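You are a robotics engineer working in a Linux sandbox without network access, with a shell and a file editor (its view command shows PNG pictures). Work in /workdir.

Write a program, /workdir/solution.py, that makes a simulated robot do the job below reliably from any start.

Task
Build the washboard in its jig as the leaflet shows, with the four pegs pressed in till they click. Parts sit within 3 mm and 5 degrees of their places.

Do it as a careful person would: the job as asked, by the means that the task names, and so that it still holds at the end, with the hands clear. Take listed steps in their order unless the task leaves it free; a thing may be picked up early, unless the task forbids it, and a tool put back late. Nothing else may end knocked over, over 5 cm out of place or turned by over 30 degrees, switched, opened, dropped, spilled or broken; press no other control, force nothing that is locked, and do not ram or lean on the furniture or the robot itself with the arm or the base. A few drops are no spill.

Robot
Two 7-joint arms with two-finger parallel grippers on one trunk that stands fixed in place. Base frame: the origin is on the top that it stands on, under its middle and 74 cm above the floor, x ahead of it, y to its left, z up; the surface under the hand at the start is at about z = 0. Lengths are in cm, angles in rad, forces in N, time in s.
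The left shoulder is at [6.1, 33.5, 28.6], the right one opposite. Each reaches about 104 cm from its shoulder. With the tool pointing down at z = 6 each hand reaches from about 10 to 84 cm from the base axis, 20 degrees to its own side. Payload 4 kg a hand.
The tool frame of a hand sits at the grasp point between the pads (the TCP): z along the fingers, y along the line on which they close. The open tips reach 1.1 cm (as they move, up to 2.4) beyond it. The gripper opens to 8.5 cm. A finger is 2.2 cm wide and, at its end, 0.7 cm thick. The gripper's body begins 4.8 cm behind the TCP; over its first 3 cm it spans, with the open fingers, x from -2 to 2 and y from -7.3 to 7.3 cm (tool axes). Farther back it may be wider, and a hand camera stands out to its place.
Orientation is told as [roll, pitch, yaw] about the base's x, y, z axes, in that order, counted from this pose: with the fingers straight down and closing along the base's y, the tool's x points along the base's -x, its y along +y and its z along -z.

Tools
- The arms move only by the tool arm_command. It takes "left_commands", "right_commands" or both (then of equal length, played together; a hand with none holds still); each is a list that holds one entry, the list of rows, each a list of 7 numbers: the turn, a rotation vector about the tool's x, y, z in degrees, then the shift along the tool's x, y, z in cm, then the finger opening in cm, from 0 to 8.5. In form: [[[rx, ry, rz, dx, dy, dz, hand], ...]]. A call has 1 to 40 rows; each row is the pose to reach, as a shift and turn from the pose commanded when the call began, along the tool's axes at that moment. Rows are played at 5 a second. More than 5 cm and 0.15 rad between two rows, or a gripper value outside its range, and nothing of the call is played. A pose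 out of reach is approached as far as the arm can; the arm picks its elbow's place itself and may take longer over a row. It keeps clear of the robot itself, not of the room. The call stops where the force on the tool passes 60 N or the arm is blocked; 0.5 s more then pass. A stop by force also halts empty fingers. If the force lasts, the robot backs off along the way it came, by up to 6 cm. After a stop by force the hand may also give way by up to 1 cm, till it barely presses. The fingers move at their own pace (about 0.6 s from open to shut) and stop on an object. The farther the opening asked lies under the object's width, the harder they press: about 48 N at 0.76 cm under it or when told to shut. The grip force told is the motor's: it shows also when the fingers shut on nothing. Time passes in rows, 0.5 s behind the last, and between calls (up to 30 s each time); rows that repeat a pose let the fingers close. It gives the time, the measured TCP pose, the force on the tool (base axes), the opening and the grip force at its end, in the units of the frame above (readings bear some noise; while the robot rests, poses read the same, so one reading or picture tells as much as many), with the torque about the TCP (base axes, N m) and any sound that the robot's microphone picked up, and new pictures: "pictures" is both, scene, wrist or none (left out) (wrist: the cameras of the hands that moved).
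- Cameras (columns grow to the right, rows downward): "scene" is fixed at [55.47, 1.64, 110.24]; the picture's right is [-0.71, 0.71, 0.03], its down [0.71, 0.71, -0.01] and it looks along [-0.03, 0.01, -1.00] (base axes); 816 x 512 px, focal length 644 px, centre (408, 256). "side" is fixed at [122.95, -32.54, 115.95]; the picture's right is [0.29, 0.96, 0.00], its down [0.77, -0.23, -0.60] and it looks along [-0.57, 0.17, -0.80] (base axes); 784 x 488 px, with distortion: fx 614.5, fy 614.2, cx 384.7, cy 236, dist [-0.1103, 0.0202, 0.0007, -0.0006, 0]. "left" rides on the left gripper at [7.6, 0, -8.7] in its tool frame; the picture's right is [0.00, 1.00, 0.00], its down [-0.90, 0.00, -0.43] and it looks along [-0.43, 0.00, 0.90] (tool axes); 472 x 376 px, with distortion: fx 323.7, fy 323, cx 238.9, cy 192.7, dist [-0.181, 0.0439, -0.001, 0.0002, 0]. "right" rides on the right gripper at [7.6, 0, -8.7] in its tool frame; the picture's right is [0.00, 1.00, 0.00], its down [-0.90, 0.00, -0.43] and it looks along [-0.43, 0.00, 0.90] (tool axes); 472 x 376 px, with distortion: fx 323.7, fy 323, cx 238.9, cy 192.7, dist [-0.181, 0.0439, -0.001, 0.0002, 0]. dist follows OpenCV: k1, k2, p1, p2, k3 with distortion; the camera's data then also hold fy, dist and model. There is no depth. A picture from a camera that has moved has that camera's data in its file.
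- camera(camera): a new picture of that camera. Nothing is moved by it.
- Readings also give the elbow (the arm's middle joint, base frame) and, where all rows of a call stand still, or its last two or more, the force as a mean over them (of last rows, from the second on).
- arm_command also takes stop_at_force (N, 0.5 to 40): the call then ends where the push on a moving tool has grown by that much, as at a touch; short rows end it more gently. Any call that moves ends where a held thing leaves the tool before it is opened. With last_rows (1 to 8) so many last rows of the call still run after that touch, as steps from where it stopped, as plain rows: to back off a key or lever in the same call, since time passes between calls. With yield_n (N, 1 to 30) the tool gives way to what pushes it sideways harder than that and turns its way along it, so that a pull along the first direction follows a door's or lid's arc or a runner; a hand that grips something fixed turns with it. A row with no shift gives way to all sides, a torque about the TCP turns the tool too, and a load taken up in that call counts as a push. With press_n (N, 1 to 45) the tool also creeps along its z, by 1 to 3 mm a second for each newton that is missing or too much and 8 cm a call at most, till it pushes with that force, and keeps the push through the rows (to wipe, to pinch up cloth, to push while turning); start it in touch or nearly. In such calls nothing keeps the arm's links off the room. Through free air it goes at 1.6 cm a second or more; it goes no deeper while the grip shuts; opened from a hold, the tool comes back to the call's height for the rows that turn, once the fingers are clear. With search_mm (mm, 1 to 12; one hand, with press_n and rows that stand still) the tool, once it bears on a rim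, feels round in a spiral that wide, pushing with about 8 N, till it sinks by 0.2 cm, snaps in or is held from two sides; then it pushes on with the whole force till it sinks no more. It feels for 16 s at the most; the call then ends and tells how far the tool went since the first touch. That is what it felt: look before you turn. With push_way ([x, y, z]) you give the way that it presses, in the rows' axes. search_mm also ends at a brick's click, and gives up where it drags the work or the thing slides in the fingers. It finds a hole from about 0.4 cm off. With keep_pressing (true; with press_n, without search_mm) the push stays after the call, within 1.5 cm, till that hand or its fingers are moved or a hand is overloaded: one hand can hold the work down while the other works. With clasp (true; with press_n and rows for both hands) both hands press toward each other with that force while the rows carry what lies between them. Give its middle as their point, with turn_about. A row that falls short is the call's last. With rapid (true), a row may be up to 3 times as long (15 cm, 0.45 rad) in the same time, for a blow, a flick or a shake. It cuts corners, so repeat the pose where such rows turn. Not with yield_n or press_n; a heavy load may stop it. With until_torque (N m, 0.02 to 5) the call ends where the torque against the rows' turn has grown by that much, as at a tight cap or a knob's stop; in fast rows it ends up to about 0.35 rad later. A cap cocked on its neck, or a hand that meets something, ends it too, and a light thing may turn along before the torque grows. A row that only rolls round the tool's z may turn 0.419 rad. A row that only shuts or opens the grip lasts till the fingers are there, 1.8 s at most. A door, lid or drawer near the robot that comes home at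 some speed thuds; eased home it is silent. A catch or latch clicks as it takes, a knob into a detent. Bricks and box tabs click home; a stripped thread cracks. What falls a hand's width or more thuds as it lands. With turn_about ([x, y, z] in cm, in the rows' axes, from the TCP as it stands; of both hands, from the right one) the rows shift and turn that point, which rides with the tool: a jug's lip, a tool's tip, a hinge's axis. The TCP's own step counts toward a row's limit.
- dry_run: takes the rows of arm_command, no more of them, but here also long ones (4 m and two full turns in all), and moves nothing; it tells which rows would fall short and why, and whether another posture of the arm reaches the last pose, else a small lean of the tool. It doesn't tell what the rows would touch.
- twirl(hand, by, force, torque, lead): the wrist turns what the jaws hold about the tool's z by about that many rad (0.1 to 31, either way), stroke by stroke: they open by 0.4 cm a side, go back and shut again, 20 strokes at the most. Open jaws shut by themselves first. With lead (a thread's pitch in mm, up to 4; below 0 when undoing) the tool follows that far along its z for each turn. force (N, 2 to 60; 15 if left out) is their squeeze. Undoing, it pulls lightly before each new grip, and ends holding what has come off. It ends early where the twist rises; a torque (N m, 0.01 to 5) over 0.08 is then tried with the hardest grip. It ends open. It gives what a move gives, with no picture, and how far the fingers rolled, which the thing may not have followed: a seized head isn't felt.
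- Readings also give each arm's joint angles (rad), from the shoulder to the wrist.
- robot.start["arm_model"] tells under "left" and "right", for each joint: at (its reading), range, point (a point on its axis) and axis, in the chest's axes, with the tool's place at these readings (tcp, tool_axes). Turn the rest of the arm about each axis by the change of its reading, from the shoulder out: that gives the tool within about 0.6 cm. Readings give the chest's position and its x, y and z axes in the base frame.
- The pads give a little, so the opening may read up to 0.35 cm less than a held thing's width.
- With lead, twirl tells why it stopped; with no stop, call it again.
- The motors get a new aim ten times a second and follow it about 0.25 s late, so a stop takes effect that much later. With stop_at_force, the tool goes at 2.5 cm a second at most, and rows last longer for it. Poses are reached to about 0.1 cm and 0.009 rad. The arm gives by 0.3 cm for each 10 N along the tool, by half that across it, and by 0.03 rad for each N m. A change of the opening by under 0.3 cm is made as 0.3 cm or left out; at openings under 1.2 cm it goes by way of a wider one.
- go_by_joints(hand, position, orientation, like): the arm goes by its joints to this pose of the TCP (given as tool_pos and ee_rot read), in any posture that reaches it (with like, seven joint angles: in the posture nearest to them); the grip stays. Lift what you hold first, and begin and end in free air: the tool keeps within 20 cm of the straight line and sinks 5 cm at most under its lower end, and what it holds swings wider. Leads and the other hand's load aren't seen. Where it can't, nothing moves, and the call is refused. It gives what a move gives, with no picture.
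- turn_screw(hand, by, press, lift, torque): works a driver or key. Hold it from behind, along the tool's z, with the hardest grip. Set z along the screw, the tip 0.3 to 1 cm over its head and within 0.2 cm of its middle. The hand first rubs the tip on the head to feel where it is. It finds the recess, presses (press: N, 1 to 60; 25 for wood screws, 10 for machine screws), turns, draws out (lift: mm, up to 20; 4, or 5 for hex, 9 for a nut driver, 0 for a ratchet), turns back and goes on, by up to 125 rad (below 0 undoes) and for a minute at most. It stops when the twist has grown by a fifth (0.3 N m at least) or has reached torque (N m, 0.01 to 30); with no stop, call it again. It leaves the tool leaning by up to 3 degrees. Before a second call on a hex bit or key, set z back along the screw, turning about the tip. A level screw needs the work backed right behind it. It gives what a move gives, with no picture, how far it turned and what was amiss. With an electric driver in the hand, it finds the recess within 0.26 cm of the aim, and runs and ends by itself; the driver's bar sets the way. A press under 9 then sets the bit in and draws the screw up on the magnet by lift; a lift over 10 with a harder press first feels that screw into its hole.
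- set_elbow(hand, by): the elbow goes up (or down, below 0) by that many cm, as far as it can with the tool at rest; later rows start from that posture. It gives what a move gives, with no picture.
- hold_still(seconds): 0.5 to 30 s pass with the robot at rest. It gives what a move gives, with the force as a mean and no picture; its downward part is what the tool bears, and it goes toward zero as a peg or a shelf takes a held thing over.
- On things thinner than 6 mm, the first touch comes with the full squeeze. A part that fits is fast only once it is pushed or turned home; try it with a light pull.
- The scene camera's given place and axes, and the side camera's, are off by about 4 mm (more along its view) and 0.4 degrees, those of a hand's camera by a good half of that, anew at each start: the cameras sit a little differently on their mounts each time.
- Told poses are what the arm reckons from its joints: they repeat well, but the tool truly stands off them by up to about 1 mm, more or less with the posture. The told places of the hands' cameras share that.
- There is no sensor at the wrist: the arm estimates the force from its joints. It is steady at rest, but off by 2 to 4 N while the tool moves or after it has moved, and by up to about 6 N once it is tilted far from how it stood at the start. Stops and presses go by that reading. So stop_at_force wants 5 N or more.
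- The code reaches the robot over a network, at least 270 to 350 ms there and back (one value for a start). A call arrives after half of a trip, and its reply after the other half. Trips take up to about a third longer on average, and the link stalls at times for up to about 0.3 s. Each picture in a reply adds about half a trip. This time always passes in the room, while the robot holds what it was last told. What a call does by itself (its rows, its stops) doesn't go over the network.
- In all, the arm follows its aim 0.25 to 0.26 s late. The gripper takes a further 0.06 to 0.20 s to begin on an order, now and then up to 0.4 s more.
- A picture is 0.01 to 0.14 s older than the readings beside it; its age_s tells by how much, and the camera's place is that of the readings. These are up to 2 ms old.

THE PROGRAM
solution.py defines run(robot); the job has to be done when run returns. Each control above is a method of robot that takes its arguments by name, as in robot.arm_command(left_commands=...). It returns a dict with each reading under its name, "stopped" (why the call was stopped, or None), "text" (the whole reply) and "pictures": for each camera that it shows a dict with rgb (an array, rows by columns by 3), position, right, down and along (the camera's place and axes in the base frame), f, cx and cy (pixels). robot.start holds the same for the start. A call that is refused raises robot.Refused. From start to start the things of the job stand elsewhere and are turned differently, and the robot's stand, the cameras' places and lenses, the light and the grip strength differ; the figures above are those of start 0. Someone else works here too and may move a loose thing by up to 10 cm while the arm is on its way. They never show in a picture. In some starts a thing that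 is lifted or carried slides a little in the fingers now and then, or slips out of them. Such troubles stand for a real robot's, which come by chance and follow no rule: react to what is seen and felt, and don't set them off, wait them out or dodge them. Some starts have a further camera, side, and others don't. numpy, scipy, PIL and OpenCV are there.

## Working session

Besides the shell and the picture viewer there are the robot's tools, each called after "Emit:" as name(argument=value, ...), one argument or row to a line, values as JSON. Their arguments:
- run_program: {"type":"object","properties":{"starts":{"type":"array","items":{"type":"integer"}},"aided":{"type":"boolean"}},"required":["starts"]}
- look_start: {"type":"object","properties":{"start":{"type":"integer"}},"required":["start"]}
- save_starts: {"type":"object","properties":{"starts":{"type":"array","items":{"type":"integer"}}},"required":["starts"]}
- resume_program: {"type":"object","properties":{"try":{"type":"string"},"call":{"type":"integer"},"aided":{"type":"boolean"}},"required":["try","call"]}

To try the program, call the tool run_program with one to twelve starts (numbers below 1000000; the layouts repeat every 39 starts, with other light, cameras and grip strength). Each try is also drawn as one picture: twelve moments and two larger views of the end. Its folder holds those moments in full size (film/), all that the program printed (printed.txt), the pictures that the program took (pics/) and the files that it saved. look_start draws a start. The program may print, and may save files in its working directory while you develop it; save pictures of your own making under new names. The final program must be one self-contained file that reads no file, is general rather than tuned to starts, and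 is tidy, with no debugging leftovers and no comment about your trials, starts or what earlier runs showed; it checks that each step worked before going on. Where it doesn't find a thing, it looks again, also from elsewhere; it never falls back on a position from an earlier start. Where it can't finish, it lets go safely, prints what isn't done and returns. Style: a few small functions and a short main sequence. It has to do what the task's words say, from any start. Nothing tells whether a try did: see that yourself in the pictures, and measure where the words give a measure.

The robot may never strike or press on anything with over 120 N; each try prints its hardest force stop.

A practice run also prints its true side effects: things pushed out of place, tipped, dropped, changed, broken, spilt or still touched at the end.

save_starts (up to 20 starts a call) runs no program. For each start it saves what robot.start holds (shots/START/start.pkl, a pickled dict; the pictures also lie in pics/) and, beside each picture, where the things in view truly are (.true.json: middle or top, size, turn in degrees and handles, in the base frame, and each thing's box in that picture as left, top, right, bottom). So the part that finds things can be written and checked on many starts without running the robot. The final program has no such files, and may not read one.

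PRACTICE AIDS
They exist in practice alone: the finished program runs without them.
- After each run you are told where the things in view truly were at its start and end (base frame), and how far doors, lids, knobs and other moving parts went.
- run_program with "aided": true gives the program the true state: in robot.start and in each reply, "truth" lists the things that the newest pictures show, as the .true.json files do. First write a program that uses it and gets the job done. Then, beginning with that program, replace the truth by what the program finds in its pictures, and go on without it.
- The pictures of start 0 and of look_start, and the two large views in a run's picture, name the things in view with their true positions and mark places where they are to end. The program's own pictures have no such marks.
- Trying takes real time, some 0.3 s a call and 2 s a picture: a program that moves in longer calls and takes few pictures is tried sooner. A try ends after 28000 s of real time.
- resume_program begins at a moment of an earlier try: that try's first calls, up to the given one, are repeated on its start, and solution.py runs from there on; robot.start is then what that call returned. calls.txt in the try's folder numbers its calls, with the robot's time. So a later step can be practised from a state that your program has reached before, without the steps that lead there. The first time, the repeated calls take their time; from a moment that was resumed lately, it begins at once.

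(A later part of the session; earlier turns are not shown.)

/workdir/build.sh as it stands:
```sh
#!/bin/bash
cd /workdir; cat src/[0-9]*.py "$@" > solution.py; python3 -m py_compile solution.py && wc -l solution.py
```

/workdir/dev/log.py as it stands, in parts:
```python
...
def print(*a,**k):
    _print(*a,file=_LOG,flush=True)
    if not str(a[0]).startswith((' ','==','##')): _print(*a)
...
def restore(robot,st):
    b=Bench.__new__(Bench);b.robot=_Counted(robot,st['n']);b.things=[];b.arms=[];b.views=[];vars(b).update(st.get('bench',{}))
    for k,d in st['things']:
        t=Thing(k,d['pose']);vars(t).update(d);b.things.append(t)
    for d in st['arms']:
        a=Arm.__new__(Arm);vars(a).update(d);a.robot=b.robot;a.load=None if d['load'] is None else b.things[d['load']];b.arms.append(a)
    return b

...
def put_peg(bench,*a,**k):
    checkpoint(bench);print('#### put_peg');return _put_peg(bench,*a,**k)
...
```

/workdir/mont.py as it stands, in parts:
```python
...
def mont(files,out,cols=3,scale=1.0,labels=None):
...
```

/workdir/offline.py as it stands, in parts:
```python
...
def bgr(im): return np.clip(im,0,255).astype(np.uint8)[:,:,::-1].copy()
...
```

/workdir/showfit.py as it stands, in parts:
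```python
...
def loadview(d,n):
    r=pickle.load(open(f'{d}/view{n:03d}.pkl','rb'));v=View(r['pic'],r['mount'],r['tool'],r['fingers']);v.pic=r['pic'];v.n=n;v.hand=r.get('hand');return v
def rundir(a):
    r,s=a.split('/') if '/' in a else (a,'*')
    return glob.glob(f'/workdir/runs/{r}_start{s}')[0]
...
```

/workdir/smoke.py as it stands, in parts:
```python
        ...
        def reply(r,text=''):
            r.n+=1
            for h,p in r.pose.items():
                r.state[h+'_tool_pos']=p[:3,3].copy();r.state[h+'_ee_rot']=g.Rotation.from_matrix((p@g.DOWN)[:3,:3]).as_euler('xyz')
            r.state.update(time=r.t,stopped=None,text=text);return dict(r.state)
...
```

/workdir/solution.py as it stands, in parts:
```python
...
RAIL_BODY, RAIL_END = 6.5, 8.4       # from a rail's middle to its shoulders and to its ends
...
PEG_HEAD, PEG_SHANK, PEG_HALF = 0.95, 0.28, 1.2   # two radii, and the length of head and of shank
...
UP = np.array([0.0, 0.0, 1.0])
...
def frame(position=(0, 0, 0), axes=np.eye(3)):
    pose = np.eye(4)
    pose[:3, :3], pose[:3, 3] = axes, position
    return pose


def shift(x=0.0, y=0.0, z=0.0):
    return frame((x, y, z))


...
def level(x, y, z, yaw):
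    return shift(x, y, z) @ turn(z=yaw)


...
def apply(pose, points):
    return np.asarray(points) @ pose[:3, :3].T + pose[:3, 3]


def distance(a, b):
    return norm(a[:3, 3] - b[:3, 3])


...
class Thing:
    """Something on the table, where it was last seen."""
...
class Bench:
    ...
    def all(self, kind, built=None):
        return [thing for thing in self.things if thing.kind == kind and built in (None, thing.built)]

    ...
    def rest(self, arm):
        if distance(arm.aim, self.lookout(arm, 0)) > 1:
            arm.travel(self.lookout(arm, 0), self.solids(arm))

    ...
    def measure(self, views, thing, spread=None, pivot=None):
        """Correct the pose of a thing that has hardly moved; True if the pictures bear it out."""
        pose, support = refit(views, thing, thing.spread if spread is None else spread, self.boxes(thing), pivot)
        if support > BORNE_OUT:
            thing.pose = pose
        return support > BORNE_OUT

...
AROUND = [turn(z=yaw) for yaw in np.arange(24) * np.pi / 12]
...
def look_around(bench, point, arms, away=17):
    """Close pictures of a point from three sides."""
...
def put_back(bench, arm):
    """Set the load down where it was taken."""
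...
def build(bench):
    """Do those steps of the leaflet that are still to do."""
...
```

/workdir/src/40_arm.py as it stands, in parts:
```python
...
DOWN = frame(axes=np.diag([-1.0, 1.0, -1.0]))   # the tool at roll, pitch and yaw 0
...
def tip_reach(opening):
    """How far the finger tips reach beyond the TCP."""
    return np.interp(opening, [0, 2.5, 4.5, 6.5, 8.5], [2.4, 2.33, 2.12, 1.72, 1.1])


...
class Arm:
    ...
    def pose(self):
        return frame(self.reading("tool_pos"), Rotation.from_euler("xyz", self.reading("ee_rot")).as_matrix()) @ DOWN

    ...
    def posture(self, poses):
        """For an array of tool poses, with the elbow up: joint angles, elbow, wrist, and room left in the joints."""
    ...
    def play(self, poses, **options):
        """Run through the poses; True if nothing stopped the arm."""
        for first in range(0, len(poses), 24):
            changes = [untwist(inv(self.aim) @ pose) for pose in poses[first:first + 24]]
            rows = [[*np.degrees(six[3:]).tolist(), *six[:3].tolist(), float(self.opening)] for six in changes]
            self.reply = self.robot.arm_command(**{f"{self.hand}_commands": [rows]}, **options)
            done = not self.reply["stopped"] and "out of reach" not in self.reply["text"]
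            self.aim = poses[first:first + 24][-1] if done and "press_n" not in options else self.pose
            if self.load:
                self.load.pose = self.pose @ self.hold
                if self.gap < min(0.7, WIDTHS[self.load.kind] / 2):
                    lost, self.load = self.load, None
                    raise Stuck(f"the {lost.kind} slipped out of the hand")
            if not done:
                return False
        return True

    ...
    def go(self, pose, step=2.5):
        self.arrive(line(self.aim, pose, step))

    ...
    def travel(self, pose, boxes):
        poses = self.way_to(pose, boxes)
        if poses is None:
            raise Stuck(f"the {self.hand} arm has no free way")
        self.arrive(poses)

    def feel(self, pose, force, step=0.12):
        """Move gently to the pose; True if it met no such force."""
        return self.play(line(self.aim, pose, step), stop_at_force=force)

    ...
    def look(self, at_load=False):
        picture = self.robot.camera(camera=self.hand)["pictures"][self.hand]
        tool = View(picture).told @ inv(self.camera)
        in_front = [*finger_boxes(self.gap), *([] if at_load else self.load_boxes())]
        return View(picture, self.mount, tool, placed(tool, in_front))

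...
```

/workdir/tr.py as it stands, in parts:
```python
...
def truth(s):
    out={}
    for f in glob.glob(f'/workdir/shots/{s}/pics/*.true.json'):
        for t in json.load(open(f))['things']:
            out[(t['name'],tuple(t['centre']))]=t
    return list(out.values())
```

```bash
cd /workdir && for s in 6 0 5 17 11; do echo "--- $s"; grep -n "checkpoint" runs/022_start$s/log.txt | tail -4; tail -2 runs/022_start$s/calls.txt; done; sed -n '/#### find_pegs/,$p' runs/022_start6/log.txt | cut -c1-220 | head -70
```

```text
--- 6
255:== checkpoint 229 ['leg']
297:== checkpoint 273 ['leg']
338:== checkpoint 314 ['leg']
483:== checkpoint 447 ['leg']
527 1039.3 s arm_command
528 1042.2 s arm_command
--- 0
338:== checkpoint 316 ['ribbed panel']
584:== checkpoint 536 ['ribbed panel']
660:== checkpoint 614 ['ribbed panel']
742:== checkpoint 700 ['ribbed panel']
753 1483.3 s arm_command
754 1486.2 s arm_command
--- 5
209:== checkpoint 197 ['rail']
250:== checkpoint 238 ['rail']
290:== checkpoint 280 ['ribbed panel']
480:== checkpoint 447 ['ribbed panel']
521 1001.7 s arm_command
522 1004.8 s arm_command
--- 17
245:== checkpoint 236 ['rail']
286:== checkpoint 277 ['ribbed panel']
334:== checkpoint 327 ['ribbed panel']
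434:== checkpoint 444 ['ribbed panel']
522 1091.8 s arm_command
523 1094.4 s arm_command
--- 11
369:== checkpoint 347 ['ribbed panel']
407:== checkpoint 379 ['ribbed panel']
791:== checkpoint 708 ['ribbed panel']
1098:== checkpoint 977 ['leg']
1012 1754.3 s camera
1013 1758.7 s arm_command
#### find_pegs
  t833 r n21 [41.89 -36.03 39.95 | lean 0.3 0.1 yaw 89.7] err[0.03 0.11 0.05|-0.1 -0.3 0.3] F[-1.7, -0.8, -2.1] T[0.27, -0.3, 0.26] gap 6.52/0 q3=-0.0 q7=-1.5  
  t835 l n4 [42.03 35.98 40.06 | lean 0.2 0.1 yaw -90.1] err[-0.02 0.03 -0.06|0.1 0.2 0.2] F[1.1, -1.2, 0.5] T[-0.02, 0.1, 0.0] gap 6.52/0 q3=-0.2 q7=-1.5  
  t840 l n20 [66.03 27.98 36.13 | lean -0.1 -26.0 yaw -179.9] err[0.08 0.02 -0.10|-0.1 0.2 -0.1] F[2.0, -1.0, 1.2] T[0.17, 0.24, 0.16] gap 6.52/0 q3=-0.5 q7=-0.3  
  t844 l n11 [62.04 9.96 36.03 | lean -0.2 -17.5 yaw -179.8] err[0.05 0.04 -0.02|-0.2 0.3 -0.2] F[2.8, -2.0, -0.1] T[0.25, 0.38, 0.2] gap 6.52/0 q3=-0.5 q7=-0.6  
  t849 l n19 [46.04 8.02 38.05 | lean 0.1 0.1 yaw 80.4] err[-0.03 -0.04 -0.05|-0.1 -0.1 -0.2] F[2.6, -1.1, -1.8] T[0.11, 0.29, 0.05] gap 6.52/0 q3=-0.9 q7=0.9  
  t854 l n17 [30.01 20.01 40.04 | lean -0.2 0.0 yaw 179.9] err[0.01 -0.01 -0.04|-0.2 -0.0 0.1] F[2.2, -1.0, -1.9] T[0.15, 0.18, 0.04] gap 6.52/0 q3=-0.6 q7=-0.4  
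  t858 l n16 [41.99 36.00 39.99 | lean 0.0 0.1 yaw -90.0] err[0.00 -0.01 0.01|0.1 0.0 0.1] F[3.2, -1.8, -0.2] T[0.23, 0.4, 0.03] gap 6.52/0 q3=-0.4 q7=-1.5  
  t860 r n4 [41.89 -36.01 39.94 | lean 0.3 0.1 yaw 89.7] err[0.01 0.11 0.06|-0.1 -0.3 0.3] F[-1.7, -1.0, -2.1] T[0.28, -0.29, 0.24] gap 6.52/0 q3=-0.0 q7=-1.5  
  t865 r n20 [65.99 -28.07 35.96 | lean -0.2 -25.9 yaw -179.9] err[-0.03 0.07 0.03|-0.2 0.1 -0.2] F[0.4, -1.8, -1.1] T[0.17, 0.35, 0.37] gap 6.52/0 q3=-0.3 q7=-0.2  
  t868 r n11 [61.93 -9.99 36.02 | lean 0.1 -17.5 yaw 179.8] err[-0.06 -0.01 -0.04|0.1 0.3 0.2] F[-0.5, -1.5, -1.2] T[0.27, -0.09, 0.09] gap 6.52/0 q3=-0.3 q7=-0.6  
  t874 r n19 [46.03 -7.97 38.04 | lean -0.2 0.2 yaw -80.1] err[0.02 0.03 -0.04|0.2 -0.1 -0.1] F[0.5, -1.0, -0.8] T[0.25, -0.04, 0.09] gap 6.52/0 q3=-0.7 q7=0.9  
  t878 r n17 [30.03 -20.01 40.03 | lean 0.0 0.1 yaw 179.9] err[0.03 0.01 -0.03|0.0 -0.1 0.1] F[-0.1, -0.8, -1.7] T[0.16, -0.03, 0.0] gap 6.52/0 q3=-0.4 q7=-0.4  
  STOCK leg True [45.24 -1.98 17.00 | 0.0 0.0 96.0]
  STOCK jig False [45.12 -1.89 -0.00 | 0.0 -0.0 95.8]
  STOCK head board True [46.33 -13.60 9.45 | 0.0 0.0 95.5]
  STOCK leaflet False [21.71 3.76 0.00 | 0.0 -0.0 79.1]
  STOCK rail True [46.70 -17.11 9.50 | 0.0 -0.0 95.2]
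  STOCK rail True [45.49 -4.98 9.50 | 0.0 -0.0 96.6]
  STOCK rail True [46.02 -9.94 9.50 | 0.0 -0.0 95.9]
  STOCK rail True [44.10 8.44 9.50 | 0.0 -0.0 96.1]
  STOCK ribbed panel True [44.68 1.72 9.45 | 0.0 0.0 95.8]
  STOCK leg True [45.30 -1.97 2.00 | 0.0 -0.0 95.8]
  STOCK rail tray False [49.73 -33.00 -0.01 | -0.0 0.0 -90.1]
  STOCK leg tray False [62.87 -3.12 -0.00 | 0.0 -0.0 94.6]
  mount [ 0.11 -0.18 -0.19 -2.57 -2.58  1.83]
  mount [ 0.07 -0.21 -0.17 -5.11 -0.87 -4.05]
  t889 r n30 [46.68 -36.00 9.50 | lean 0.0 0.1 yaw 75.0] err[-0.08 0.03 -0.04|-0.1 0.0 -0.0] F[0.3, -1.0, -1.0] T[0.13, -0.09, 0.3] gap 8.52/0 q3=-0.2 q7=-1.9  
  t894 r n18 [46.44 -36.38 9.49 | lean -0.1 0.2 yaw -180.0] err[0.02 0.01 -0.03|-0.1 -0.2 -0.0] F[0.0, -0.9, -1.8] T[0.22, -0.06, 0.09] gap 8.52/0 q3=-0.7 q7=-0.4  
  t899 r n16 [46.79 -36.55 9.40 | lean -0.2 -0.2 yaw -90.1] err[0.03 0.08 0.06|-0.2 -0.2 0.1] F[0.0, -1.5, -1.2] T[0.35, 0.14, 0.2] gap 8.52/0 q3=-1.1 q7=0.8  
    fit#118 peg AT [ 46.67 -36.33   2.8 ] axis [ 0.95  0.24 -0.22] views [172, 173, 174] sup 0.50 -> [45.80 -36.46 2.60 | -12.8 101.9 10.3] delta [-0.86 -0.13 -0.20 | -12.8 101.9 10.3]
  t908 r n30 [40.37 -35.84 9.45 | lean 0.2 -0.3 yaw 75.2] err[0.08 -0.03 0.01|0.2 -0.2 -0.2] F[1.1, -1.3, -0.9] T[0.26, -0.03, 0.14] gap 8.48/0 q3=-0.2 q7=-1.9  
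  t912 r n18 [40.06 -36.06 9.44 | lean -0.1 0.0 yaw 179.9] err[-0.02 0.02 0.02|-0.1 -0.0 0.1] F[-0.2, -0.7, -1.1] T[0.05, -0.13, 0.2] gap 8.48/0 q3=-0.7 q7=-0.5  
  t917 r n16 [40.37 -36.30 9.44 | lean 0.1 -0.1 yaw -90.1] err[-0.05 -0.00 0.02|-0.1 0.1 0.1] F[-0.6, -1.2, -1.3] T[0.29, 0.05, 0.13] gap 8.52/0 q3=-1.1 q7=0.8  
    fit#119 peg AT [ 40.33 -36.     2.8 ] axis [ 0.93  0.25 -0.26] views [175, 176, 177] sup 0.49 -> [39.33 -36.65 2.49 | -13.9 104.4 10.7] delta [-1.00 -0.65 -0.31 | -13.9 104.4 10.7]
  t925 r n28 [59.62 -35.72 9.46 | lean 0.2 0.0 yaw 90.0] err[-0.03 0.01 -0.00|-0.0 -0.2 -0.0] F[-0.9, -1.9, 0.0] T[0.27, 0.0, 0.15] gap 8.52/0 q3=-0.2 q7=-1.7  
  t930 r n16 [59.40 -35.98 9.43 | lean 0.0 0.3 yaw 180.0] err[-0.02 -0.06 0.03|0.0 -0.3 0.0] F[-0.2, -1.5, -0.6] T[0.23, -0.08, 0.26] gap 8.52/0 q3=-0.6 q7=-0.4  
  t934 r n16 [59.71 -36.24 9.42 | lean -0.1 -0.2 yaw -89.9] err[0.01 0.00 0.04|-0.2 -0.1 -0.1] F[-0.1, -0.7, -1.3] T[0.18, -0.09, 0.09] gap 8.52/0 q3=-1.0 q7=1.0  
    fit#120 peg AT [ 59.67 -36.     2.8 ] axis [-0.97  0.   -0.25] views [178, 179, 180] sup 0.48 -> [60.06 -36.20 2.23 | -142.3 0.0 110.2] delta [0.39 -0.20 -0.57 | -142.3 0.0 110.2]
  t943 r n28 [53.00 -29.37 7.55 | lean 0.1 0.0 yaw 90.0] err[-0.05 -0.04 0.01|-0.0 -0.1 -0.0] F[0.1, -0.7, 0.7] T[0.07, -0.1, 0.2] gap 8.52/0 q3=-0.2 q7=-1.8  
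  t947 r n16 [52.77 -29.72 7.54 | lean -0.1 0.1 yaw -180.0] err[0.02 0.01 0.02|-0.1 -0.1 -0.0] F[-0.1, -1.1, -1.1] T[0.33, 0.08, 0.14] gap 8.48/0 q3=-0.6 q7=-0.6  
  t952 r n16 [52.97 -29.92 7.61 | lean -0.3 0.1 yaw -89.9] err[-0.00 -0.07 -0.05|0.1 -0.3 -0.1] F[-1.7, -1.3, -0.7] T[0.28, -0.13, 0.14] gap 8.52/0 q3=-1.0 q7=0.8  
    fit#121 peg AT [ 53.   -29.67   0.9 ] axis [-0.22  0.03 -0.98] views [181, 182, 183] sup 0.43 -> [53.16 -29.86 1.34 | -177.7 11.3 20.0] delta [0.16 -0.19 0.44 | -177.7 11.3 20.0]
  t962 r n40 [41.97 -36.02 40.00 | lean 0.1 -0.2 yaw 90.1] err[0.02 0.03 0.00|0.2 -0.1 -0.2] F[0.6, -1.1, -1.3] T[0.05, 0.01, 0.02] gap 8.52/0 q3=-0.6 q7=-1.6  
  t968 l n21 [51.36 26.45 8.47 | lean 0.1 0.1 yaw -90.1] err[0.02 -0.03 -0.03|0.1 0.1 0.1] F[0.4, -1.2, 0.4] T[0.09, -0.06, 0.04] gap 8.52/0 q3=-0.4 q7=-2.0  
  t973 l n18 [51.14 26.65 8.44 | lean 0.0 -0.2 yaw 164.8] err[0.06 0.01 0.00|0.1 0.2 0.2] F[4.1, 0.2, -1.1] T[0.03, 0.35, -0.08] gap 8.52/0 q3=-0.9 q7=-0.5  
  t977 l n16 [51.34 26.99 8.50 | lean 0.1 -0.3 yaw 75.1] err[-0.07 0.02 -0.06|0.2 -0.1 -0.1] F[2.1, -2.7, -0.7] T[0.44, 0.18, -0.02] gap 8.52/0 q3=-1.2 q7=0.8  
    fit#122 peg AT [51.33 26.67  1.8 ] axis [ 0. -0. -1.] views [184, 185, 186] sup 0.29 -> [51.12 26.68 1.74 | 116.6 137.1 -0.0] delta [-0.22 0.02 -0.06 | 116.6 137.1 -0.0]
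  t989 l n42 [42.10 36.01 39.97 | lean 0.1 -0.1 yaw -90.1] err[0.01 0.10 0.03|-0.1 0.1 0.1] F[3.1, -2.0, -0.1] T[0.18, 0.37, -0.04] gap 8.52/0 q3=-0.7 q7=-1.6  
  t994 r n20 [52.60 -35.81 9.42 | lean 0.1 0.0 yaw 90.2] err[0.06 0.03 0.04|-0.0 -0.1 -0.2] F[0.3, -1.3, -0.5] T[0.26, -0.12, 0.25] gap 8.52/0 q3=-0.5 q7=-1.9  
  t998 r n16 [52.42 -36.03 9.40 | lean -0.1 0.0 yaw 180.0] err[0.00 -0.01 0.06|-0.1 -0.0 0.0] F[-0.1, -1.9, -1.4] T[0.1, -0.11, 0.08] gap 8.52/0 q3=-0.9 q7=-0.6  
  t1002 r n16 [52.66 -36.23 9.43 | lean 0.1 0.1 yaw -90.0] err[0.02 -0.05 0.03|0.1 0.1 0.0] F[-0.4, -1.1, -1.7] T[0.28, -0.11, 0.18] gap 8.52/0 q3=-1.2 q7=0.8  
    fit#123 peg AT [ 52.67 -36.     2.8 ] axis [-1.   -0.01 -0.04] views [187, 188, 189] sup 0.58 -> [53.24 -35.99 2.77 | 129.9 0.3 -124.3] delta [0.58 0.01 -0.03 | 129.9 0.3 -124.3]
  t1011 r n28 [46.01 -29.46 9.49 | lean 0.1 -0.2 yaw 89.9] err[0.04 -0.05 -0.03|0.2 -0.1 0.1] F[-0.7, -1.0, -1.2] T[0.1, -0.07, 0.12] gap 8.52/0 q3=-0.5 q7=-2.0  
  t1015 r n16 [45.70 -29.72 9.43 | lean -0.2 0.1 yaw 179.9] err[-0.05 0.01 0.03|-0.2 -0.1 0.1] F[-0.1, -1.0, -1.7] T[0.07, -0.05, 0.06] gap 8.52/0 q3=-0.9 q7=-0.8  
  t1020 r n18 [46.06 -29.91 9.50 | lean 0.0 -0.1 yaw -75.0] err[-0.00 -0.05 -0.04|-0.1 -0.0 0.0] F[-0.4, -0.9, -1.2] T[0.17, -0.07, 0.18] gap 8.52/0 q3=-1.3 q7=0.8  
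    fit#124 peg AT [ 46.   -29.67   2.8 ] axis [ 0.  0. -1.] views [190, 191, 192] sup 0.87 -> [46.37 -29.38 3.01 | -30.9 177.3 0.0] delta [0.37 0.28 0.21 | -30.9 177.3 0.0]
  t1032 r n42 [2.51 -54.75 20.33 | lean 0.0 0.0 yaw 45.1] err[-0.05 0.01 -0.05|0.0 0.0 -0.1] F[-1.1, -0.9, -1.5] T[0.05, -0.26, 0.09] gap 8.52/0 q3=-2.0 q7=-1.8  
  t1035 r n10 [5.10 -56.06 20.19 | lean -0.7 -3.3 yaw 85.4] err[-0.21 0.86 0.09|3.3 0.5 4.6] F[-25.8, 4.3, -0.7] T[-0.18, -2.53, -2.06] gap 8.52/0 q3=-2.0 q7=-1.3  
  t1038 r n11 [1.10 -56.50 20.68 | lean 2.1 -0.3 yaw 101.7] err[-4.75 7.08 -0.40|1.3 -1.7 33.3] F[1.6, -0.3, -1.1] T[0.15, 0.17, 0.29] gap 8.48/0 q3=-2.1 q7=-1.1  stopped in row 7 (right hand): the force on the tool pass
the right arm was stopped on its way: stopped in row 7 (right hand): the force on the tool passed its limit at 63 N (the readings are from after the stop); the commanded pose is now the measured one
  t1039 r n5 [1.25 -56.21 29.77 | lean 2.1 2.4 yaw 103.1] err[-0.25 -0.20 0.24|-2.6 -0.6 -1.4] F[-8.5, 0.0, -6.1] T[0.61, -0.76, -0.63] gap 8.52/0 q3=-2.2 q7=-1.0  
  t1042 r n26 [4.10 -56.01 38.65 | lean 0.3 -1.6 yaw 85.1] err[20.04 37.88 1.35|1.6 -0.3 4.9] F[-0.4, -0.5, -1.6] T[0.0, -0.06, 0.13] gap 8.52/0 q3=-2.3 q7=-1.1  stopped in row 10 (right hand): the force on the tool pass
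```

```bash
cd /workdir && cat tr.py; python3 -c "
from tr import truth
for t in truth(6): print(t)
" | cut -c1-260; ls runs/022_start6 | grep -v view | head -30
```

```text
import json,pickle,glob,numpy as np
def truth(s):
    out={}
    for f in glob.glob(f'/workdir/shots/{s}/pics/*.true.json'):
        for t in json.load(open(f))['things']:
            out[(t['name'],tuple(t['centre']))]=t
    return list(out.values())
{'name': 'washboard jig', 'centre': [45.2, -1.9, 1.0], 'size': [38.0, 8.0, 2.0], 'yaw': 96.0, 'tilt': 0, 'foot_top_z': [0.0, 2.0], 'box': [100, -13, 463, 100]}
{'name': 'washboard leg', 'centre': [66.1, -2.9, 1.8], 'size': [34.0, 3.2, 2.0], 'yaw': 94.0, 'tilt': 0, 'foot_top_z': [0.8, 2.8], 'box': [135, 189, 403, 235]}
{'name': 'washboard leg', 'centre': [59.5, -3.4, 1.8], 'size': [34.0, 3.2, 2.0], 'yaw': 94.0, 'tilt': 0, 'foot_top_z': [0.8, 2.8], 'box': [123, 140, 412, 190]}
{'name': 'washboard rail', 'centre': [59.1, -36.2, 9.4], 'size': [2.4, 2.4, 16.8], 'yaw': 90.0, 'tilt': 0, 'foot_top_z': [1.0, 17.8], 'box': [-16, 158, 17, 199]}
{'name': 'washboard rail', 'centre': [52.7, -36.2, 9.4], 'size': [2.4, 2.4, 16.8], 'yaw': 90.0, 'tilt': 0, 'foot_top_z': [1.0, 17.8], 'box': [-15, 107, 5, 135]}
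{'name': 'washboard rail', 'centre': [46.3, -36.2, 9.4], 'size': [2.4, 2.4, 16.8], 'yaw': 90.0, 'tilt': 0, 'foot_top_z': [1.0, 17.8]}
{'name': 'washboard rail', 'centre': [39.9, -36.2, 9.4], 'size': [2.4, 2.4, 16.8], 'yaw': 90.0, 'tilt': 0, 'foot_top_z': [1.0, 17.8]}
{'name': 'head board', 'centre': [51.9, 28.7, 7.3], 'size': [5.9, 0.6, 12.9], 'yaw': 84.0, 'tilt': 2, 'foot_top_z': [0.8, 13.8]}
{'name': 'ribbed panel', 'centre': [43.7, 29.6, 7.3], 'size': [12.2, 0.6, 12.9], 'yaw': 84.0, 'tilt': 0, 'foot_top_z': [0.8, 13.7]}
{'name': 'peg', 'centre': [59.1, -29.4, 2.2], 'size': [1.9, 1.9, 2.4], 'yaw': 90.0, 'tilt': 0, 'foot_top_z': [1.0, 3.4], 'box': [46, 157, 63, 174]}
{'name': 'peg', 'centre': [52.7, -29.4, 2.2], 'size': [1.9, 1.9, 2.4], 'yaw': 90.0, 'tilt': 0, 'foot_top_z': [1.0, 3.4], 'box': [34, 104, 53, 124]}
{'name': 'peg', 'centre': [46.3, -29.4, 2.2], 'size': [1.9, 1.9, 2.4], 'yaw': 90.0, 'tilt': 0, 'foot_top_z': [1.0, 3.4], 'box': [22, 47, 44, 67]}
{'name': 'peg', 'centre': [39.9, -29.4, 2.2], 'size': [1.9, 1.9, 2.4], 'yaw': 90.0, 'tilt': 0, 'foot_top_z': [1.0, 3.4], 'box': [11, -5, 34, 8]}
{'name': 'leg board', 'centre': [62.8, -3.1, 0.4], 'size': [37.0, 12.0, 0.8], 'yaw': 94.0, 'tilt': 0, 'foot_top_z': [0.0, 0.8], 'box': [115, 129, 416, 234]}
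{'name': 'rail board', 'centre': [49.5, -33.0, 1.5], 'size': [13.0, 24.0, 2.9], 'yaw': 90.0, 'tilt': 0, 'foot_top_z': [0.0, 2.9], 'box': [-16, -12, 99, 180]}
{'name': 'washboard leaflet', 'centre': [21.6, 3.9, 13.3], 'size': [42.0, 19.3, 26.5], 'yaw': 79.0, 'tilt': 0, 'foot_top_z': [0.0, 26.5]}
calls.txt
ck027.pkl
ck065.pkl
ck100.pkl
ck135.pkl
ck168.pkl
ck199.pkl
ck229.pkl
ck273.pkl
ck314.pkl
ck447.pkl
film
film.png
fits.pkl
log.txt
pics
printed.txt
solution.py
```

```bash
cd /workdir && cat mont.py && python3 - <<'E'
from showfit import *
d=rundir('022/6')
ims=[];L=[]
for n in (172,173,174,190,191,192):
    v=loadview(d,n);ims.append(bgr(v.pic['rgb']));L.append(str(n))
mont(ims,'v/a.png',3,1,L)
E
```

```text
import sys,cv2,numpy as np
def mont(files,out,cols=3,scale=1.0,labels=None):
    ims=[]
    for i,f in enumerate(files):
        im=cv2.imread(f) if isinstance(f,str) else f.copy()
        if im is None: continue
        if scale!=1: im=cv2.resize(im,None,fx=scale,fy=scale,interpolation=cv2.INTER_AREA if scale<1 else cv2.INTER_CUBIC)
        cv2.putText(im,labels[i] if labels else (f[-30:] if isinstance(f,str) else str(i)),(3,14),0,0.45,(0,255,255),1)
        ims.append(im)
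    h=max(i.shape[0] for i in ims);w=max(i.shape[1] for i in ims)
    rows=(len(ims)+cols-1)//cols
    M=np.zeros((rows*h,cols*w,3),np.uint8)
    for k,i in enumerate(ims): M[k//cols*h:k//cols*h+i.shape[0],k%cols*w:k%cols*w+i.shape[1]]=i
    cv2.imwrite(out,M)
if __name__=='__main__':
    mont(sys.argv[4:],sys.argv[1],int(sys.argv[2]),float(sys.argv[3]))
```

View /workdir/v/a.png

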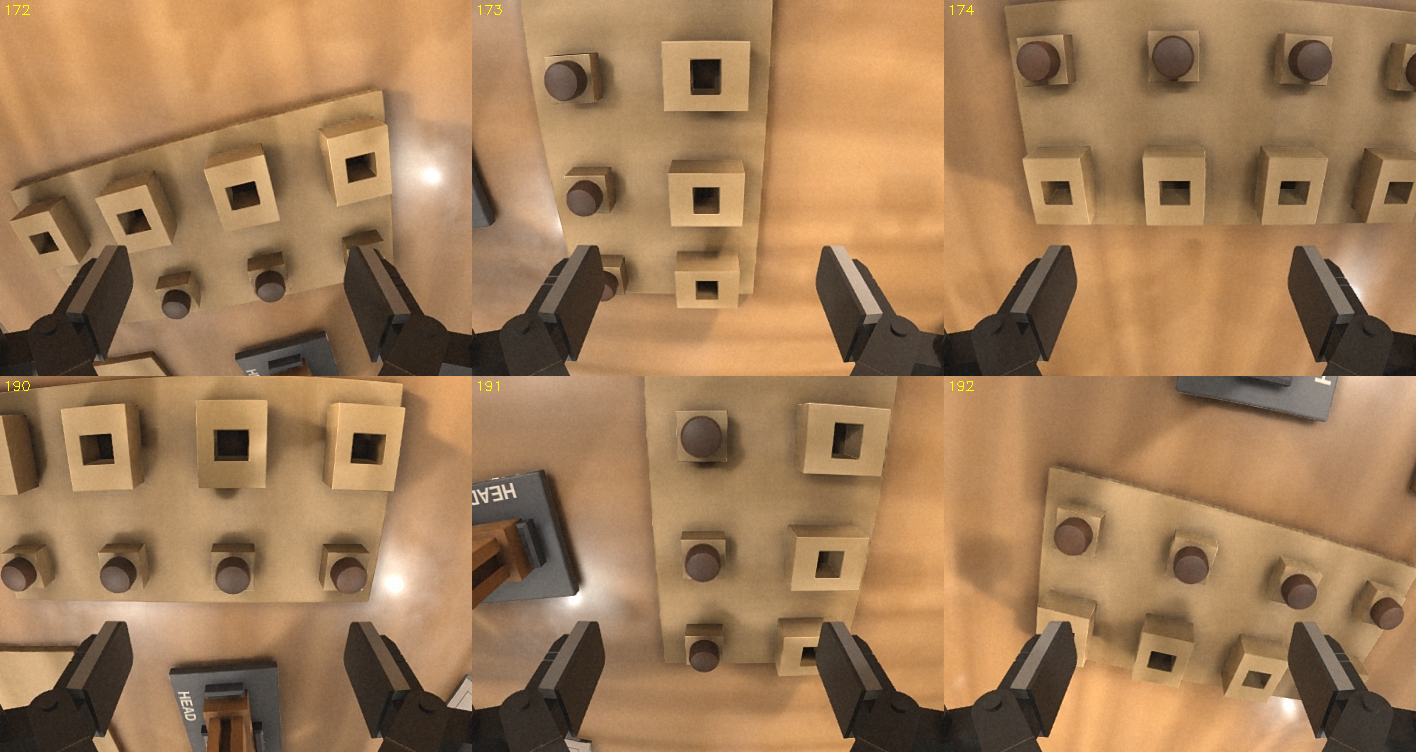

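```bash
cd /workdir && cat >> dev/log.py <<'E'
import traceback as _tb
_run=run
def run(robot):
    try: _run(robot)
    except Exception as e:
        print('  '+_tb.format_exc());print('CRASH',repr(e)[:150])
E
cat > resume.sh <<'E'
#!/bin/bash
# ./resume.sh "RUN_startS:CALL ..." [extra dev files]: builds solution.py that restores the checkpoint whose time matches, and calls RESUME(bench)
cd /workdir; L="$1"; shift
python3 - $L <<'PY'
import sys,base64,zlib
bs=[base64.b64encode(zlib.compress(open('/workdir/runs/%s/ck%03d.pkl'%(a.split(':')[0],int(a.split(':')[1])),'rb').read())).decode() for a in sys.argv[1:]]
open('/workdir/dev/_resume.py','w').write(f'''
def RESUME(bench): finish(bench)
def run(robot):
    import base64,zlib
    sts=[_pk.loads(zlib.decompress(base64.b64decode(b))) for b in {bs!r}]
    def off(st): return sum(norm(np.subtract(robot.start[a['hand']+'_tool_pos'],a['reply'][a['hand']+'_tool_pos'])) for a in st['arms'] if a['hand']+'_tool_pos' in robot.start)+0.001*abs(robot.start.get('time',0)-max(a['reply']['time'] for a in st['arms']))
    bench=restore(robot,min(sts,key=off))
    try: RESUME(bench)
    except Stuck as e: print('STUCK',e)
    except Exception as e:
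        print('  '+_tb.format_exc());print('CRASH',repr(e)[:150])
''')
PY
./build.sh dev/log.py dev/_resume.py "$@"
E
cat > dev/probe3.py <<'E'
def look_at_part(bench, arm, part, grasp):
    head = apply(part.pose, PEG_HALF / 2 * UP)
    bench.measure(look_around(bench, head, [arm]), part, (0.4,0.4,0.01,0.001,0.001,0.001))
_K=[0]
def press(bench, peg):
    top = apply(peg.pose, PEG_HALF * UP)
    poses = frame(top + (tip_reach(0) + 1) * UP) @ np.array(AROUND) @ DOWN
    arm = min(bench.arms, key=lambda one: distance(one.aim, peg.pose))
    room = np.minimum(arm.posture(poses)[3], 0.5) - 0.1 * norm(poses[:, :3, 0] - arm.aim[:3, 0], axis=1)
    above = poses[room.argmax()]
    arm.look()
    arm.opening = 0
    bench.travel(arm, shift(z=2) @ above)
    arm.go(above); arm.look()
    arm.feel(shift(z=-2.5) @ above, 6)
    for force in ((6,10, 15, 20, 26, 34, 45),(45,45),(25,35,45),(30,45))[_K[0]%4]:
        arm.play([arm.aim] * 15, press_n=force)
        print('   TEXT',arm.reply['text'][-500:].replace('\n',' | '), [k for k in arm.reply if not k.startswith(('left','right'))])
    _K[0]+=1
    arm.look()
    arm.go(shift(z=4) @ above)
def RESUME(bench):
    bench.things += [Thing('rail tray', level(49.6,-33,0,np.radians(90))), Thing('leg tray', level(62.87,-3.12,0,np.radians(94.6)))]
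    for x in (59.2,52.8,46.4,40.0): bench.things.append(Thing('peg',shift(x,-29.4,2.2)))
    leg = min(bench.all("leg", True), key=lambda one: one.pose[2, 3])
    rails = sorted(bench.all("rail"), key=lambda rail: (inv(leg.pose) @ rail.pose)[0, 3])
    for rail in rails:
        try: put_peg(bench, Thing("hole", rail.pose @ shift(z=RAIL_END)))
        except Stuck as e:
            print('STUCK',e)
            for a in bench.arms:
                if a.load: put_back(bench,a)
    for a in bench.arms: bench.rest(a)
E
sed -i 's/float(self.opening)\] for six/min(float(self.opening), OPEN)] for six/' src/40_arm.py
./resume.sh "022_start6:447" dev/probe3.py; sed -n 445,449p runs/022_start6/calls.txt
```

```text
1512 solution.py
445 825.3 s camera
446 827.6 s arm_command
447 828.0 s camera
448 833.3 s arm_command
449 834.9 s arm_command
```

Emit:
resume_program(
  try="022_start6",
  call=447,
)

```text
start 6: the program ran to its end; ended at 941 s after 47 calls; force stops 0; side effects: none; picture: runs/023_start6/film.png
truly, at the start (base frame, cm): washboard jig middle [45.2, -1.9, 1.0], turned 96.0 degrees; washboard leg middle [66.1, -2.9, 1.8], turned 94.0 degrees; washboard leg middle [59.5, -3.4, 1.8], turned 94.0 degrees; washboard rail middle [59.1, -36.2, 9.4], turned 90.0 degrees; washboard rail middle [52.7, -36.2, 9.4], turned 90.0 degrees; washboard rail middle [46.3, -36.2, 9.4], turned 90.0 degrees; washboard rail middle [39.9, -36.2, 9.4], turned 90.0 degrees; head board middle [51.9, 28.7, 7.3], turned 84.0 degrees; ribbed panel middle [43.7, 29.6, 7.3], turned 84.0 degrees; peg middle [59.1, -29.4, 2.2], turned 90.0 degrees; peg middle [52.7, -29.4, 2.2], turned 90.0 degrees; peg middle [46.3, -29.4, 2.2], turned 90.0 degrees; peg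 middle [39.9, -29.4, 2.2], turned 90.0 degrees; leg board middle [62.8, -3.1, 0.4], turned 94.0 degrees; rail board middle [49.5, -33.0, 1.5], turned 90.0 degrees; washboard leaflet middle [21.6, 3.9, 13.3], turned 79.0 degrees
truly, at the end (base frame, cm): washboard jig middle [45.2, -1.9, 1.0], turned 96.0 degrees; washboard leg middle [45.2, -2.0, 17.0], turned 96.0 degrees; washboard leg middle [45.2, -2.0, 2.0], turned 96.0 degrees; washboard rail middle [46.8, -17.1, 9.5], turned 96.0 degrees; washboard rail middle [46.0, -9.9, 9.5], turned 96.0 degrees; washboard rail middle [45.5, -5.0, 9.5], turned -84.0 degrees; washboard rail middle [44.1, 8.5, 9.5], turned 96.0 degrees; head board middle [46.4, -13.6, 9.5], turned 96.0 degrees; ribbed panel middle [44.8, 1.7, 9.5], turned 96.0 degrees; peg middle [55.8, -9.7, 0.8], turned -26.0 degrees; peg middle [52.5, -29.2, 2.2], turned 93.0 degrees; peg middle [46.2, -29.2, 2.2], turned 91.0 degrees; peg middle [39.7, -29.3, 2.2], turned 93.0 degrees; rail board middle [49.4, -32.8, 1.5], turned 90.0 degrees; panel board middle [47.7, 29.2, 1.6], turned 84.0 degrees
STUCK the peg did not come up with the hand
STUCK the fingers missed the peg
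STUCK the peg is not where it was
STUCK the peg is not where it was
```

```bash
cd /workdir; cat runs/023_start6/log.txt | cut -c1-330
```

```text
== checkpoint 447 ['leg']
#### put_peg
  t835 r n23 [59.10 -29.16 9.40 | lean 0.2 0.2 yaw 90.0] err[0.01 0.06 0.06|-0.2 -0.2 -0.0] F[-1.0, 0.1, -1.6] T[0.03, -0.09, 0.18] gap 8.52/0 q3=-0.2 q7=-1.8  
  t839 r n16 [58.84 -29.46 9.40 | lean 0.1 -0.1 yaw -180.0] err[-0.11 0.02 0.06|0.1 0.1 -0.0] F[0.5, 0.0, -1.5] T[0.24, 0.07, 0.01] gap 8.52/0 q3=-0.6 q7=-0.5  
  t844 r n16 [59.22 -29.67 9.45 | lean -0.1 -0.1 yaw -90.1] err[-0.02 -0.02 0.01|-0.1 -0.1 0.1] F[-0.4, -0.5, -1.2] T[0.08, -0.19, 0.07] gap 8.52/0 q3=-0.9 q7=0.9  
    fit#1 peg  views [1, 2, 3] sup 0.58 -> [59.16 -29.39 2.20 | 0.0 -0.0 0.0] delta [-0.04 0.01 -0.00 | 0.0 -0.0 0.0]
    PICK peg right slant 0 [59.16 -29.39 2.20 | 0.0 -0.0 0.0] [59.16 -29.39 4.45 | lean 0.0 -0.0 yaw 90.0]
  t853 r n28 [59.12 -29.44 7.45 | lean 0.0 0.0 yaw 89.8] err[0.05 0.04 -0.00|-0.0 0.0 0.2] F[0.9, -1.1, -1.4] T[0.27, 0.26, 0.06] gap 3.12/0 q3=-0.2 q7=-1.8  
    fit#2 peg  views [4] sup 0.51 -> [59.12 -29.42 2.20 | 0.0 -0.0 -0.0] delta [-0.05 -0.03 -0.00 | -0.0 0.0 -0.0]
  t856 r n8 [59.09 -29.39 4.42 | lean 0.0 0.0 yaw 89.9] err[-0.03 0.03 0.03|-0.0 0.0 0.1] F[-0.2, -1.4, -1.0] T[0.21, -0.14, 0.2] gap 3.12/0 q3=-0.2 q7=-1.8 {'stop_at_force': 10} 
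  t858 r n3 [59.11 -29.38 4.54 | lean -0.0 -0.1 yaw 89.9] err[-0.04 0.01 -0.09|0.1 0.0 0.1] F[-0.5, -1.5, 1.4] T[0.25, -0.19, 0.21] gap 1.88/48 q3=-0.2 q7=-1.8  
    fit#3 peg INHAND  views [5] sup 0.62 -> [59.05 -29.71 2.20 | -0.1 -0.2 -0.2] delta [0.26 -0.01 0.00 | 0.0 0.0 -0.0]
  t861 r n9 [59.11 -29.45 8.44 | lean -0.0 -0.1 yaw 89.9] err[0.03 0.01 0.01|0.1 0.0 0.1] F[-0.8, -0.8, -1.2] T[0.07, 0.02, -0.09] gap 1.88/48 q3=-0.2 q7=-1.8 {'stop_at_force': 30} 
    fit#4 peg INHAND  views [6] sup 0.78 -> [59.07 -29.00 5.20 | 2.6 -0.2 -0.1] delta [-0.69 -0.01 0.89 | 0.0 -2.7 -0.0]
  t865 r n14 [59.09 -29.35 4.56 | lean -0.0 -0.1 yaw 89.9] err[-0.07 0.03 -0.11|0.1 0.0 0.1] F[-0.8, 0.1, 1.9] T[-0.16, -0.03, 0.23] gap 1.88/48 q3=-0.2 q7=-1.8 {'stop_at_force': 8} 
  t866 r n3 [59.10 -29.38 4.43 | lean -0.0 -0.1 yaw 89.9] err[-0.04 0.02 0.02|0.1 0.0 0.1] F[-0.5, -0.3, -0.5] T[-0.05, -0.17, 0.31] gap 3.12/0 q3=-0.2 q7=-1.8  
  t868 r n4 [59.17 -29.40 10.44 | lean -0.0 -0.1 yaw 89.9] err[-0.02 -0.05 0.01|0.1 0.0 0.1] F[0.5, -1.3, -1.7] T[0.03, 0.07, 0.08] gap 3.12/0 q3=-0.2 q7=-1.8  
STUCK the peg did not come up with the hand
== checkpoint 464 ['leg']
#### put_peg
  t871 r n4 [59.08 -28.57 8.57 | lean -0.0 -0.1 yaw 89.9] err[-0.06 -0.01 0.01|0.1 0.0 0.1] F[0.2, -1.3, -0.7] T[0.18, -0.09, 0.03] gap 8.52/0 q3=-0.2 q7=-1.8  
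  t876 r n16 [58.84 -28.93 8.56 | lean -0.2 0.1 yaw 180.0] err[-0.02 0.01 0.02|-0.2 -0.1 0.0] F[-0.5, 0.0, -0.8] T[0.27, -0.08, 0.09] gap 8.52/0 q3=-0.6 q7=-0.5  
  t880 r n16 [59.13 -29.16 8.58 | lean 0.3 0.1 yaw -90.0] err[-0.03 -0.02 -0.00|0.1 0.3 0.0] F[-0.8, -1.3, -1.2] T[0.05, -0.12, 0.19] gap 8.52/0 q3=-0.9 q7=0.9  
    fit#5 peg  views [7, 8, 9] sup 0.16 -> [59.13 -28.89 1.32 | 2.7 -0.1 -0.1] delta [0.01 -0.04 -0.00 | -0.0 0.0 0.0]
    PICK peg right slant 0 [59.11 -28.85 1.32 | 2.7 -0.1 -0.1] [59.11 -28.96 3.56 | lean 2.7 -0.1 yaw 89.9]
  t889 r n28 [59.13 -28.94 6.55 | lean 2.8 0.1 yaw 90.1] err[-0.02 -0.02 0.02|-0.3 -0.1 -0.2] F[0.3, -0.5, -1.4] T[-0.04, 0.05, 0.09] gap 3.08/0 q3=-0.2 q7=-1.7  
    fit#6 peg  views [10] sup 0.71 -> [59.06 -28.97 1.32 | 2.7 -0.1 -0.1] delta [-0.05 -0.11 -0.00 | 0.0 -0.0 -0.0]
  t892 r n8 [59.05 -28.99 3.56 | lean 2.4 -0.1 yaw 89.7] err[-0.08 0.00 0.01|-0.0 0.3 0.2] F[1.1, -1.3, -1.8] T[0.23, 0.27, 0.1] gap 3.08/0 q3=-0.2 q7=-1.7 {'stop_at_force': 10} 
  t893 r n3 [59.04 -29.00 3.57 | lean 2.4 -0.1 yaw 89.8] err[-0.07 0.01 -0.00|-0.0 0.3 0.1] F[1.8, -1.0, -1.9] T[0.29, 0.43, 0.12] gap 2.40/48 q3=-0.2 q7=-1.7  
STUCK the fingers missed the peg
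== checkpoint 475 ['leg']
#### put_peg
  t896 r n6 [59.04 -28.74 8.60 | lean -0.2 0.0 yaw 89.8] err[-0.01 -0.02 -0.02|-0.0 0.2 0.2] F[-0.3, -1.5, -1.6] T[0.23, -0.16, 0.09] gap 8.52/0 q3=-0.2 q7=-1.8  
  t901 r n16 [58.79 -29.07 8.57 | lean -0.2 -0.1 yaw 180.0] err[-0.02 0.04 0.01|-0.2 0.1 0.0] F[-0.7, -0.8, -1.8] T[-0.03, 0.15, 0.18] gap 8.52/0 q3=-0.6 q7=-0.5  
  t905 r n16 [59.11 -29.19 8.62 | lean -0.0 -0.1 yaw -90.1] err[0.05 0.01 -0.04|-0.1 -0.0 0.1] F[-1.1, -1.1, -2.1] T[0.19, -0.17, 0.16] gap 8.52/0 q3=-0.9 q7=0.9  
    fit#7 peg  views [11, 12, 13] sup 0.15 -> [59.18 -29.08 1.32 | 2.7 -0.1 -0.1] delta [0.12 -0.11 -0.00 | 0.0 0.0 -0.0]
    PICK peg right slant 0 [59.06 -28.97 1.32 | 2.7 -0.1 -0.1] [59.05 -29.07 3.56 | lean 2.7 -0.1 yaw 89.9]
  t914 r n28 [59.07 -29.07 6.53 | lean 2.8 -0.1 yaw 90.1] err[0.00 -0.02 0.03|-0.0 -0.1 -0.2] F[0.3, -2.0, -1.9] T[0.3, 0.12, 0.25] gap 3.08/0 q3=-0.2 q7=-1.7  
    fit#8 peg  views [14] sup 0.15 -> [59.13 -28.79 1.32 | 2.7 -0.1 -0.1] delta [0.07 0.17 0.00 | -0.0 -0.0 -0.0]
STUCK the peg is not where it was
== checkpoint 484 ['leg']
#### put_peg
  t917 r n4 [58.95 -28.71 8.55 | lean 0.2 -0.1 yaw 90.0] err[-0.04 0.07 0.03|0.1 -0.2 -0.0] F[-0.5, -1.9, -1.7] T[0.25, -0.03, 0.08] gap 8.52/0 q3=-0.2 q7=-1.8  
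  t921 r n16 [58.80 -29.00 8.50 | lean 0.0 -0.1 yaw -180.0] err[-0.01 -0.03 0.08|0.0 0.1 -0.0] F[-0.7, -1.2, -0.3] T[0.1, -0.02, 0.1] gap 8.52/0 q3=-0.6 q7=-0.5  
  t926 r n16 [59.13 -29.28 8.59 | lean 0.0 0.1 yaw -90.1] err[-0.04 0.03 -0.01|0.1 0.0 0.1] F[-0.5, -1.7, -2.4] T[0.31, -0.06, 0.2] gap 8.52/0 q3=-0.9 q7=0.9  
    fit#9 peg  views [15, 16, 17] sup 0.24 -> [59.19 -28.59 1.34 | 2.7 -0.1 -0.1] delta [0.13 0.37 0.00 | -0.0 0.0 -0.0]
    PICK peg right slant 0 [59.06 -28.97 1.32 | 2.7 -0.1 -0.1] [59.05 -29.07 3.56 | lean 2.7 -0.1 yaw 89.9]
  t934 r n28 [59.05 -29.08 6.57 | lean 2.8 0.0 yaw 90.1] err[0.01 0.00 -0.01|-0.2 -0.1 -0.2] F[-0.7, -0.2, -0.9] T[0.02, -0.25, 0.07] gap 3.12/0 q3=-0.2 q7=-1.7  
    fit#10 peg  views [18] sup 0.38 -> [59.14 -28.61 1.32 | 2.7 -0.1 -0.1] delta [0.08 0.36 0.00 | -0.0 0.0 0.0]
STUCK the peg is not where it was
  t940 r n24 [42.01 -35.96 40.06 | lean -0.1 0.1 yaw 90.1] err[-0.04 -0.01 -0.06|-0.1 0.1 -0.2] F[1.0, -0.5, -1.3] T[0.3, 0.31, 0.08] gap 3.12/0 q3=-0.2 q7=-1.5  
```

```bash
cd /workdir && python3 showfit.py 3 390 023/6:1@0 023/6:1@1 023/6:1@2 023/6:2 023/6:3 023/6:4 023/6:6 023/6:5@0
```

```text
(no output)
```

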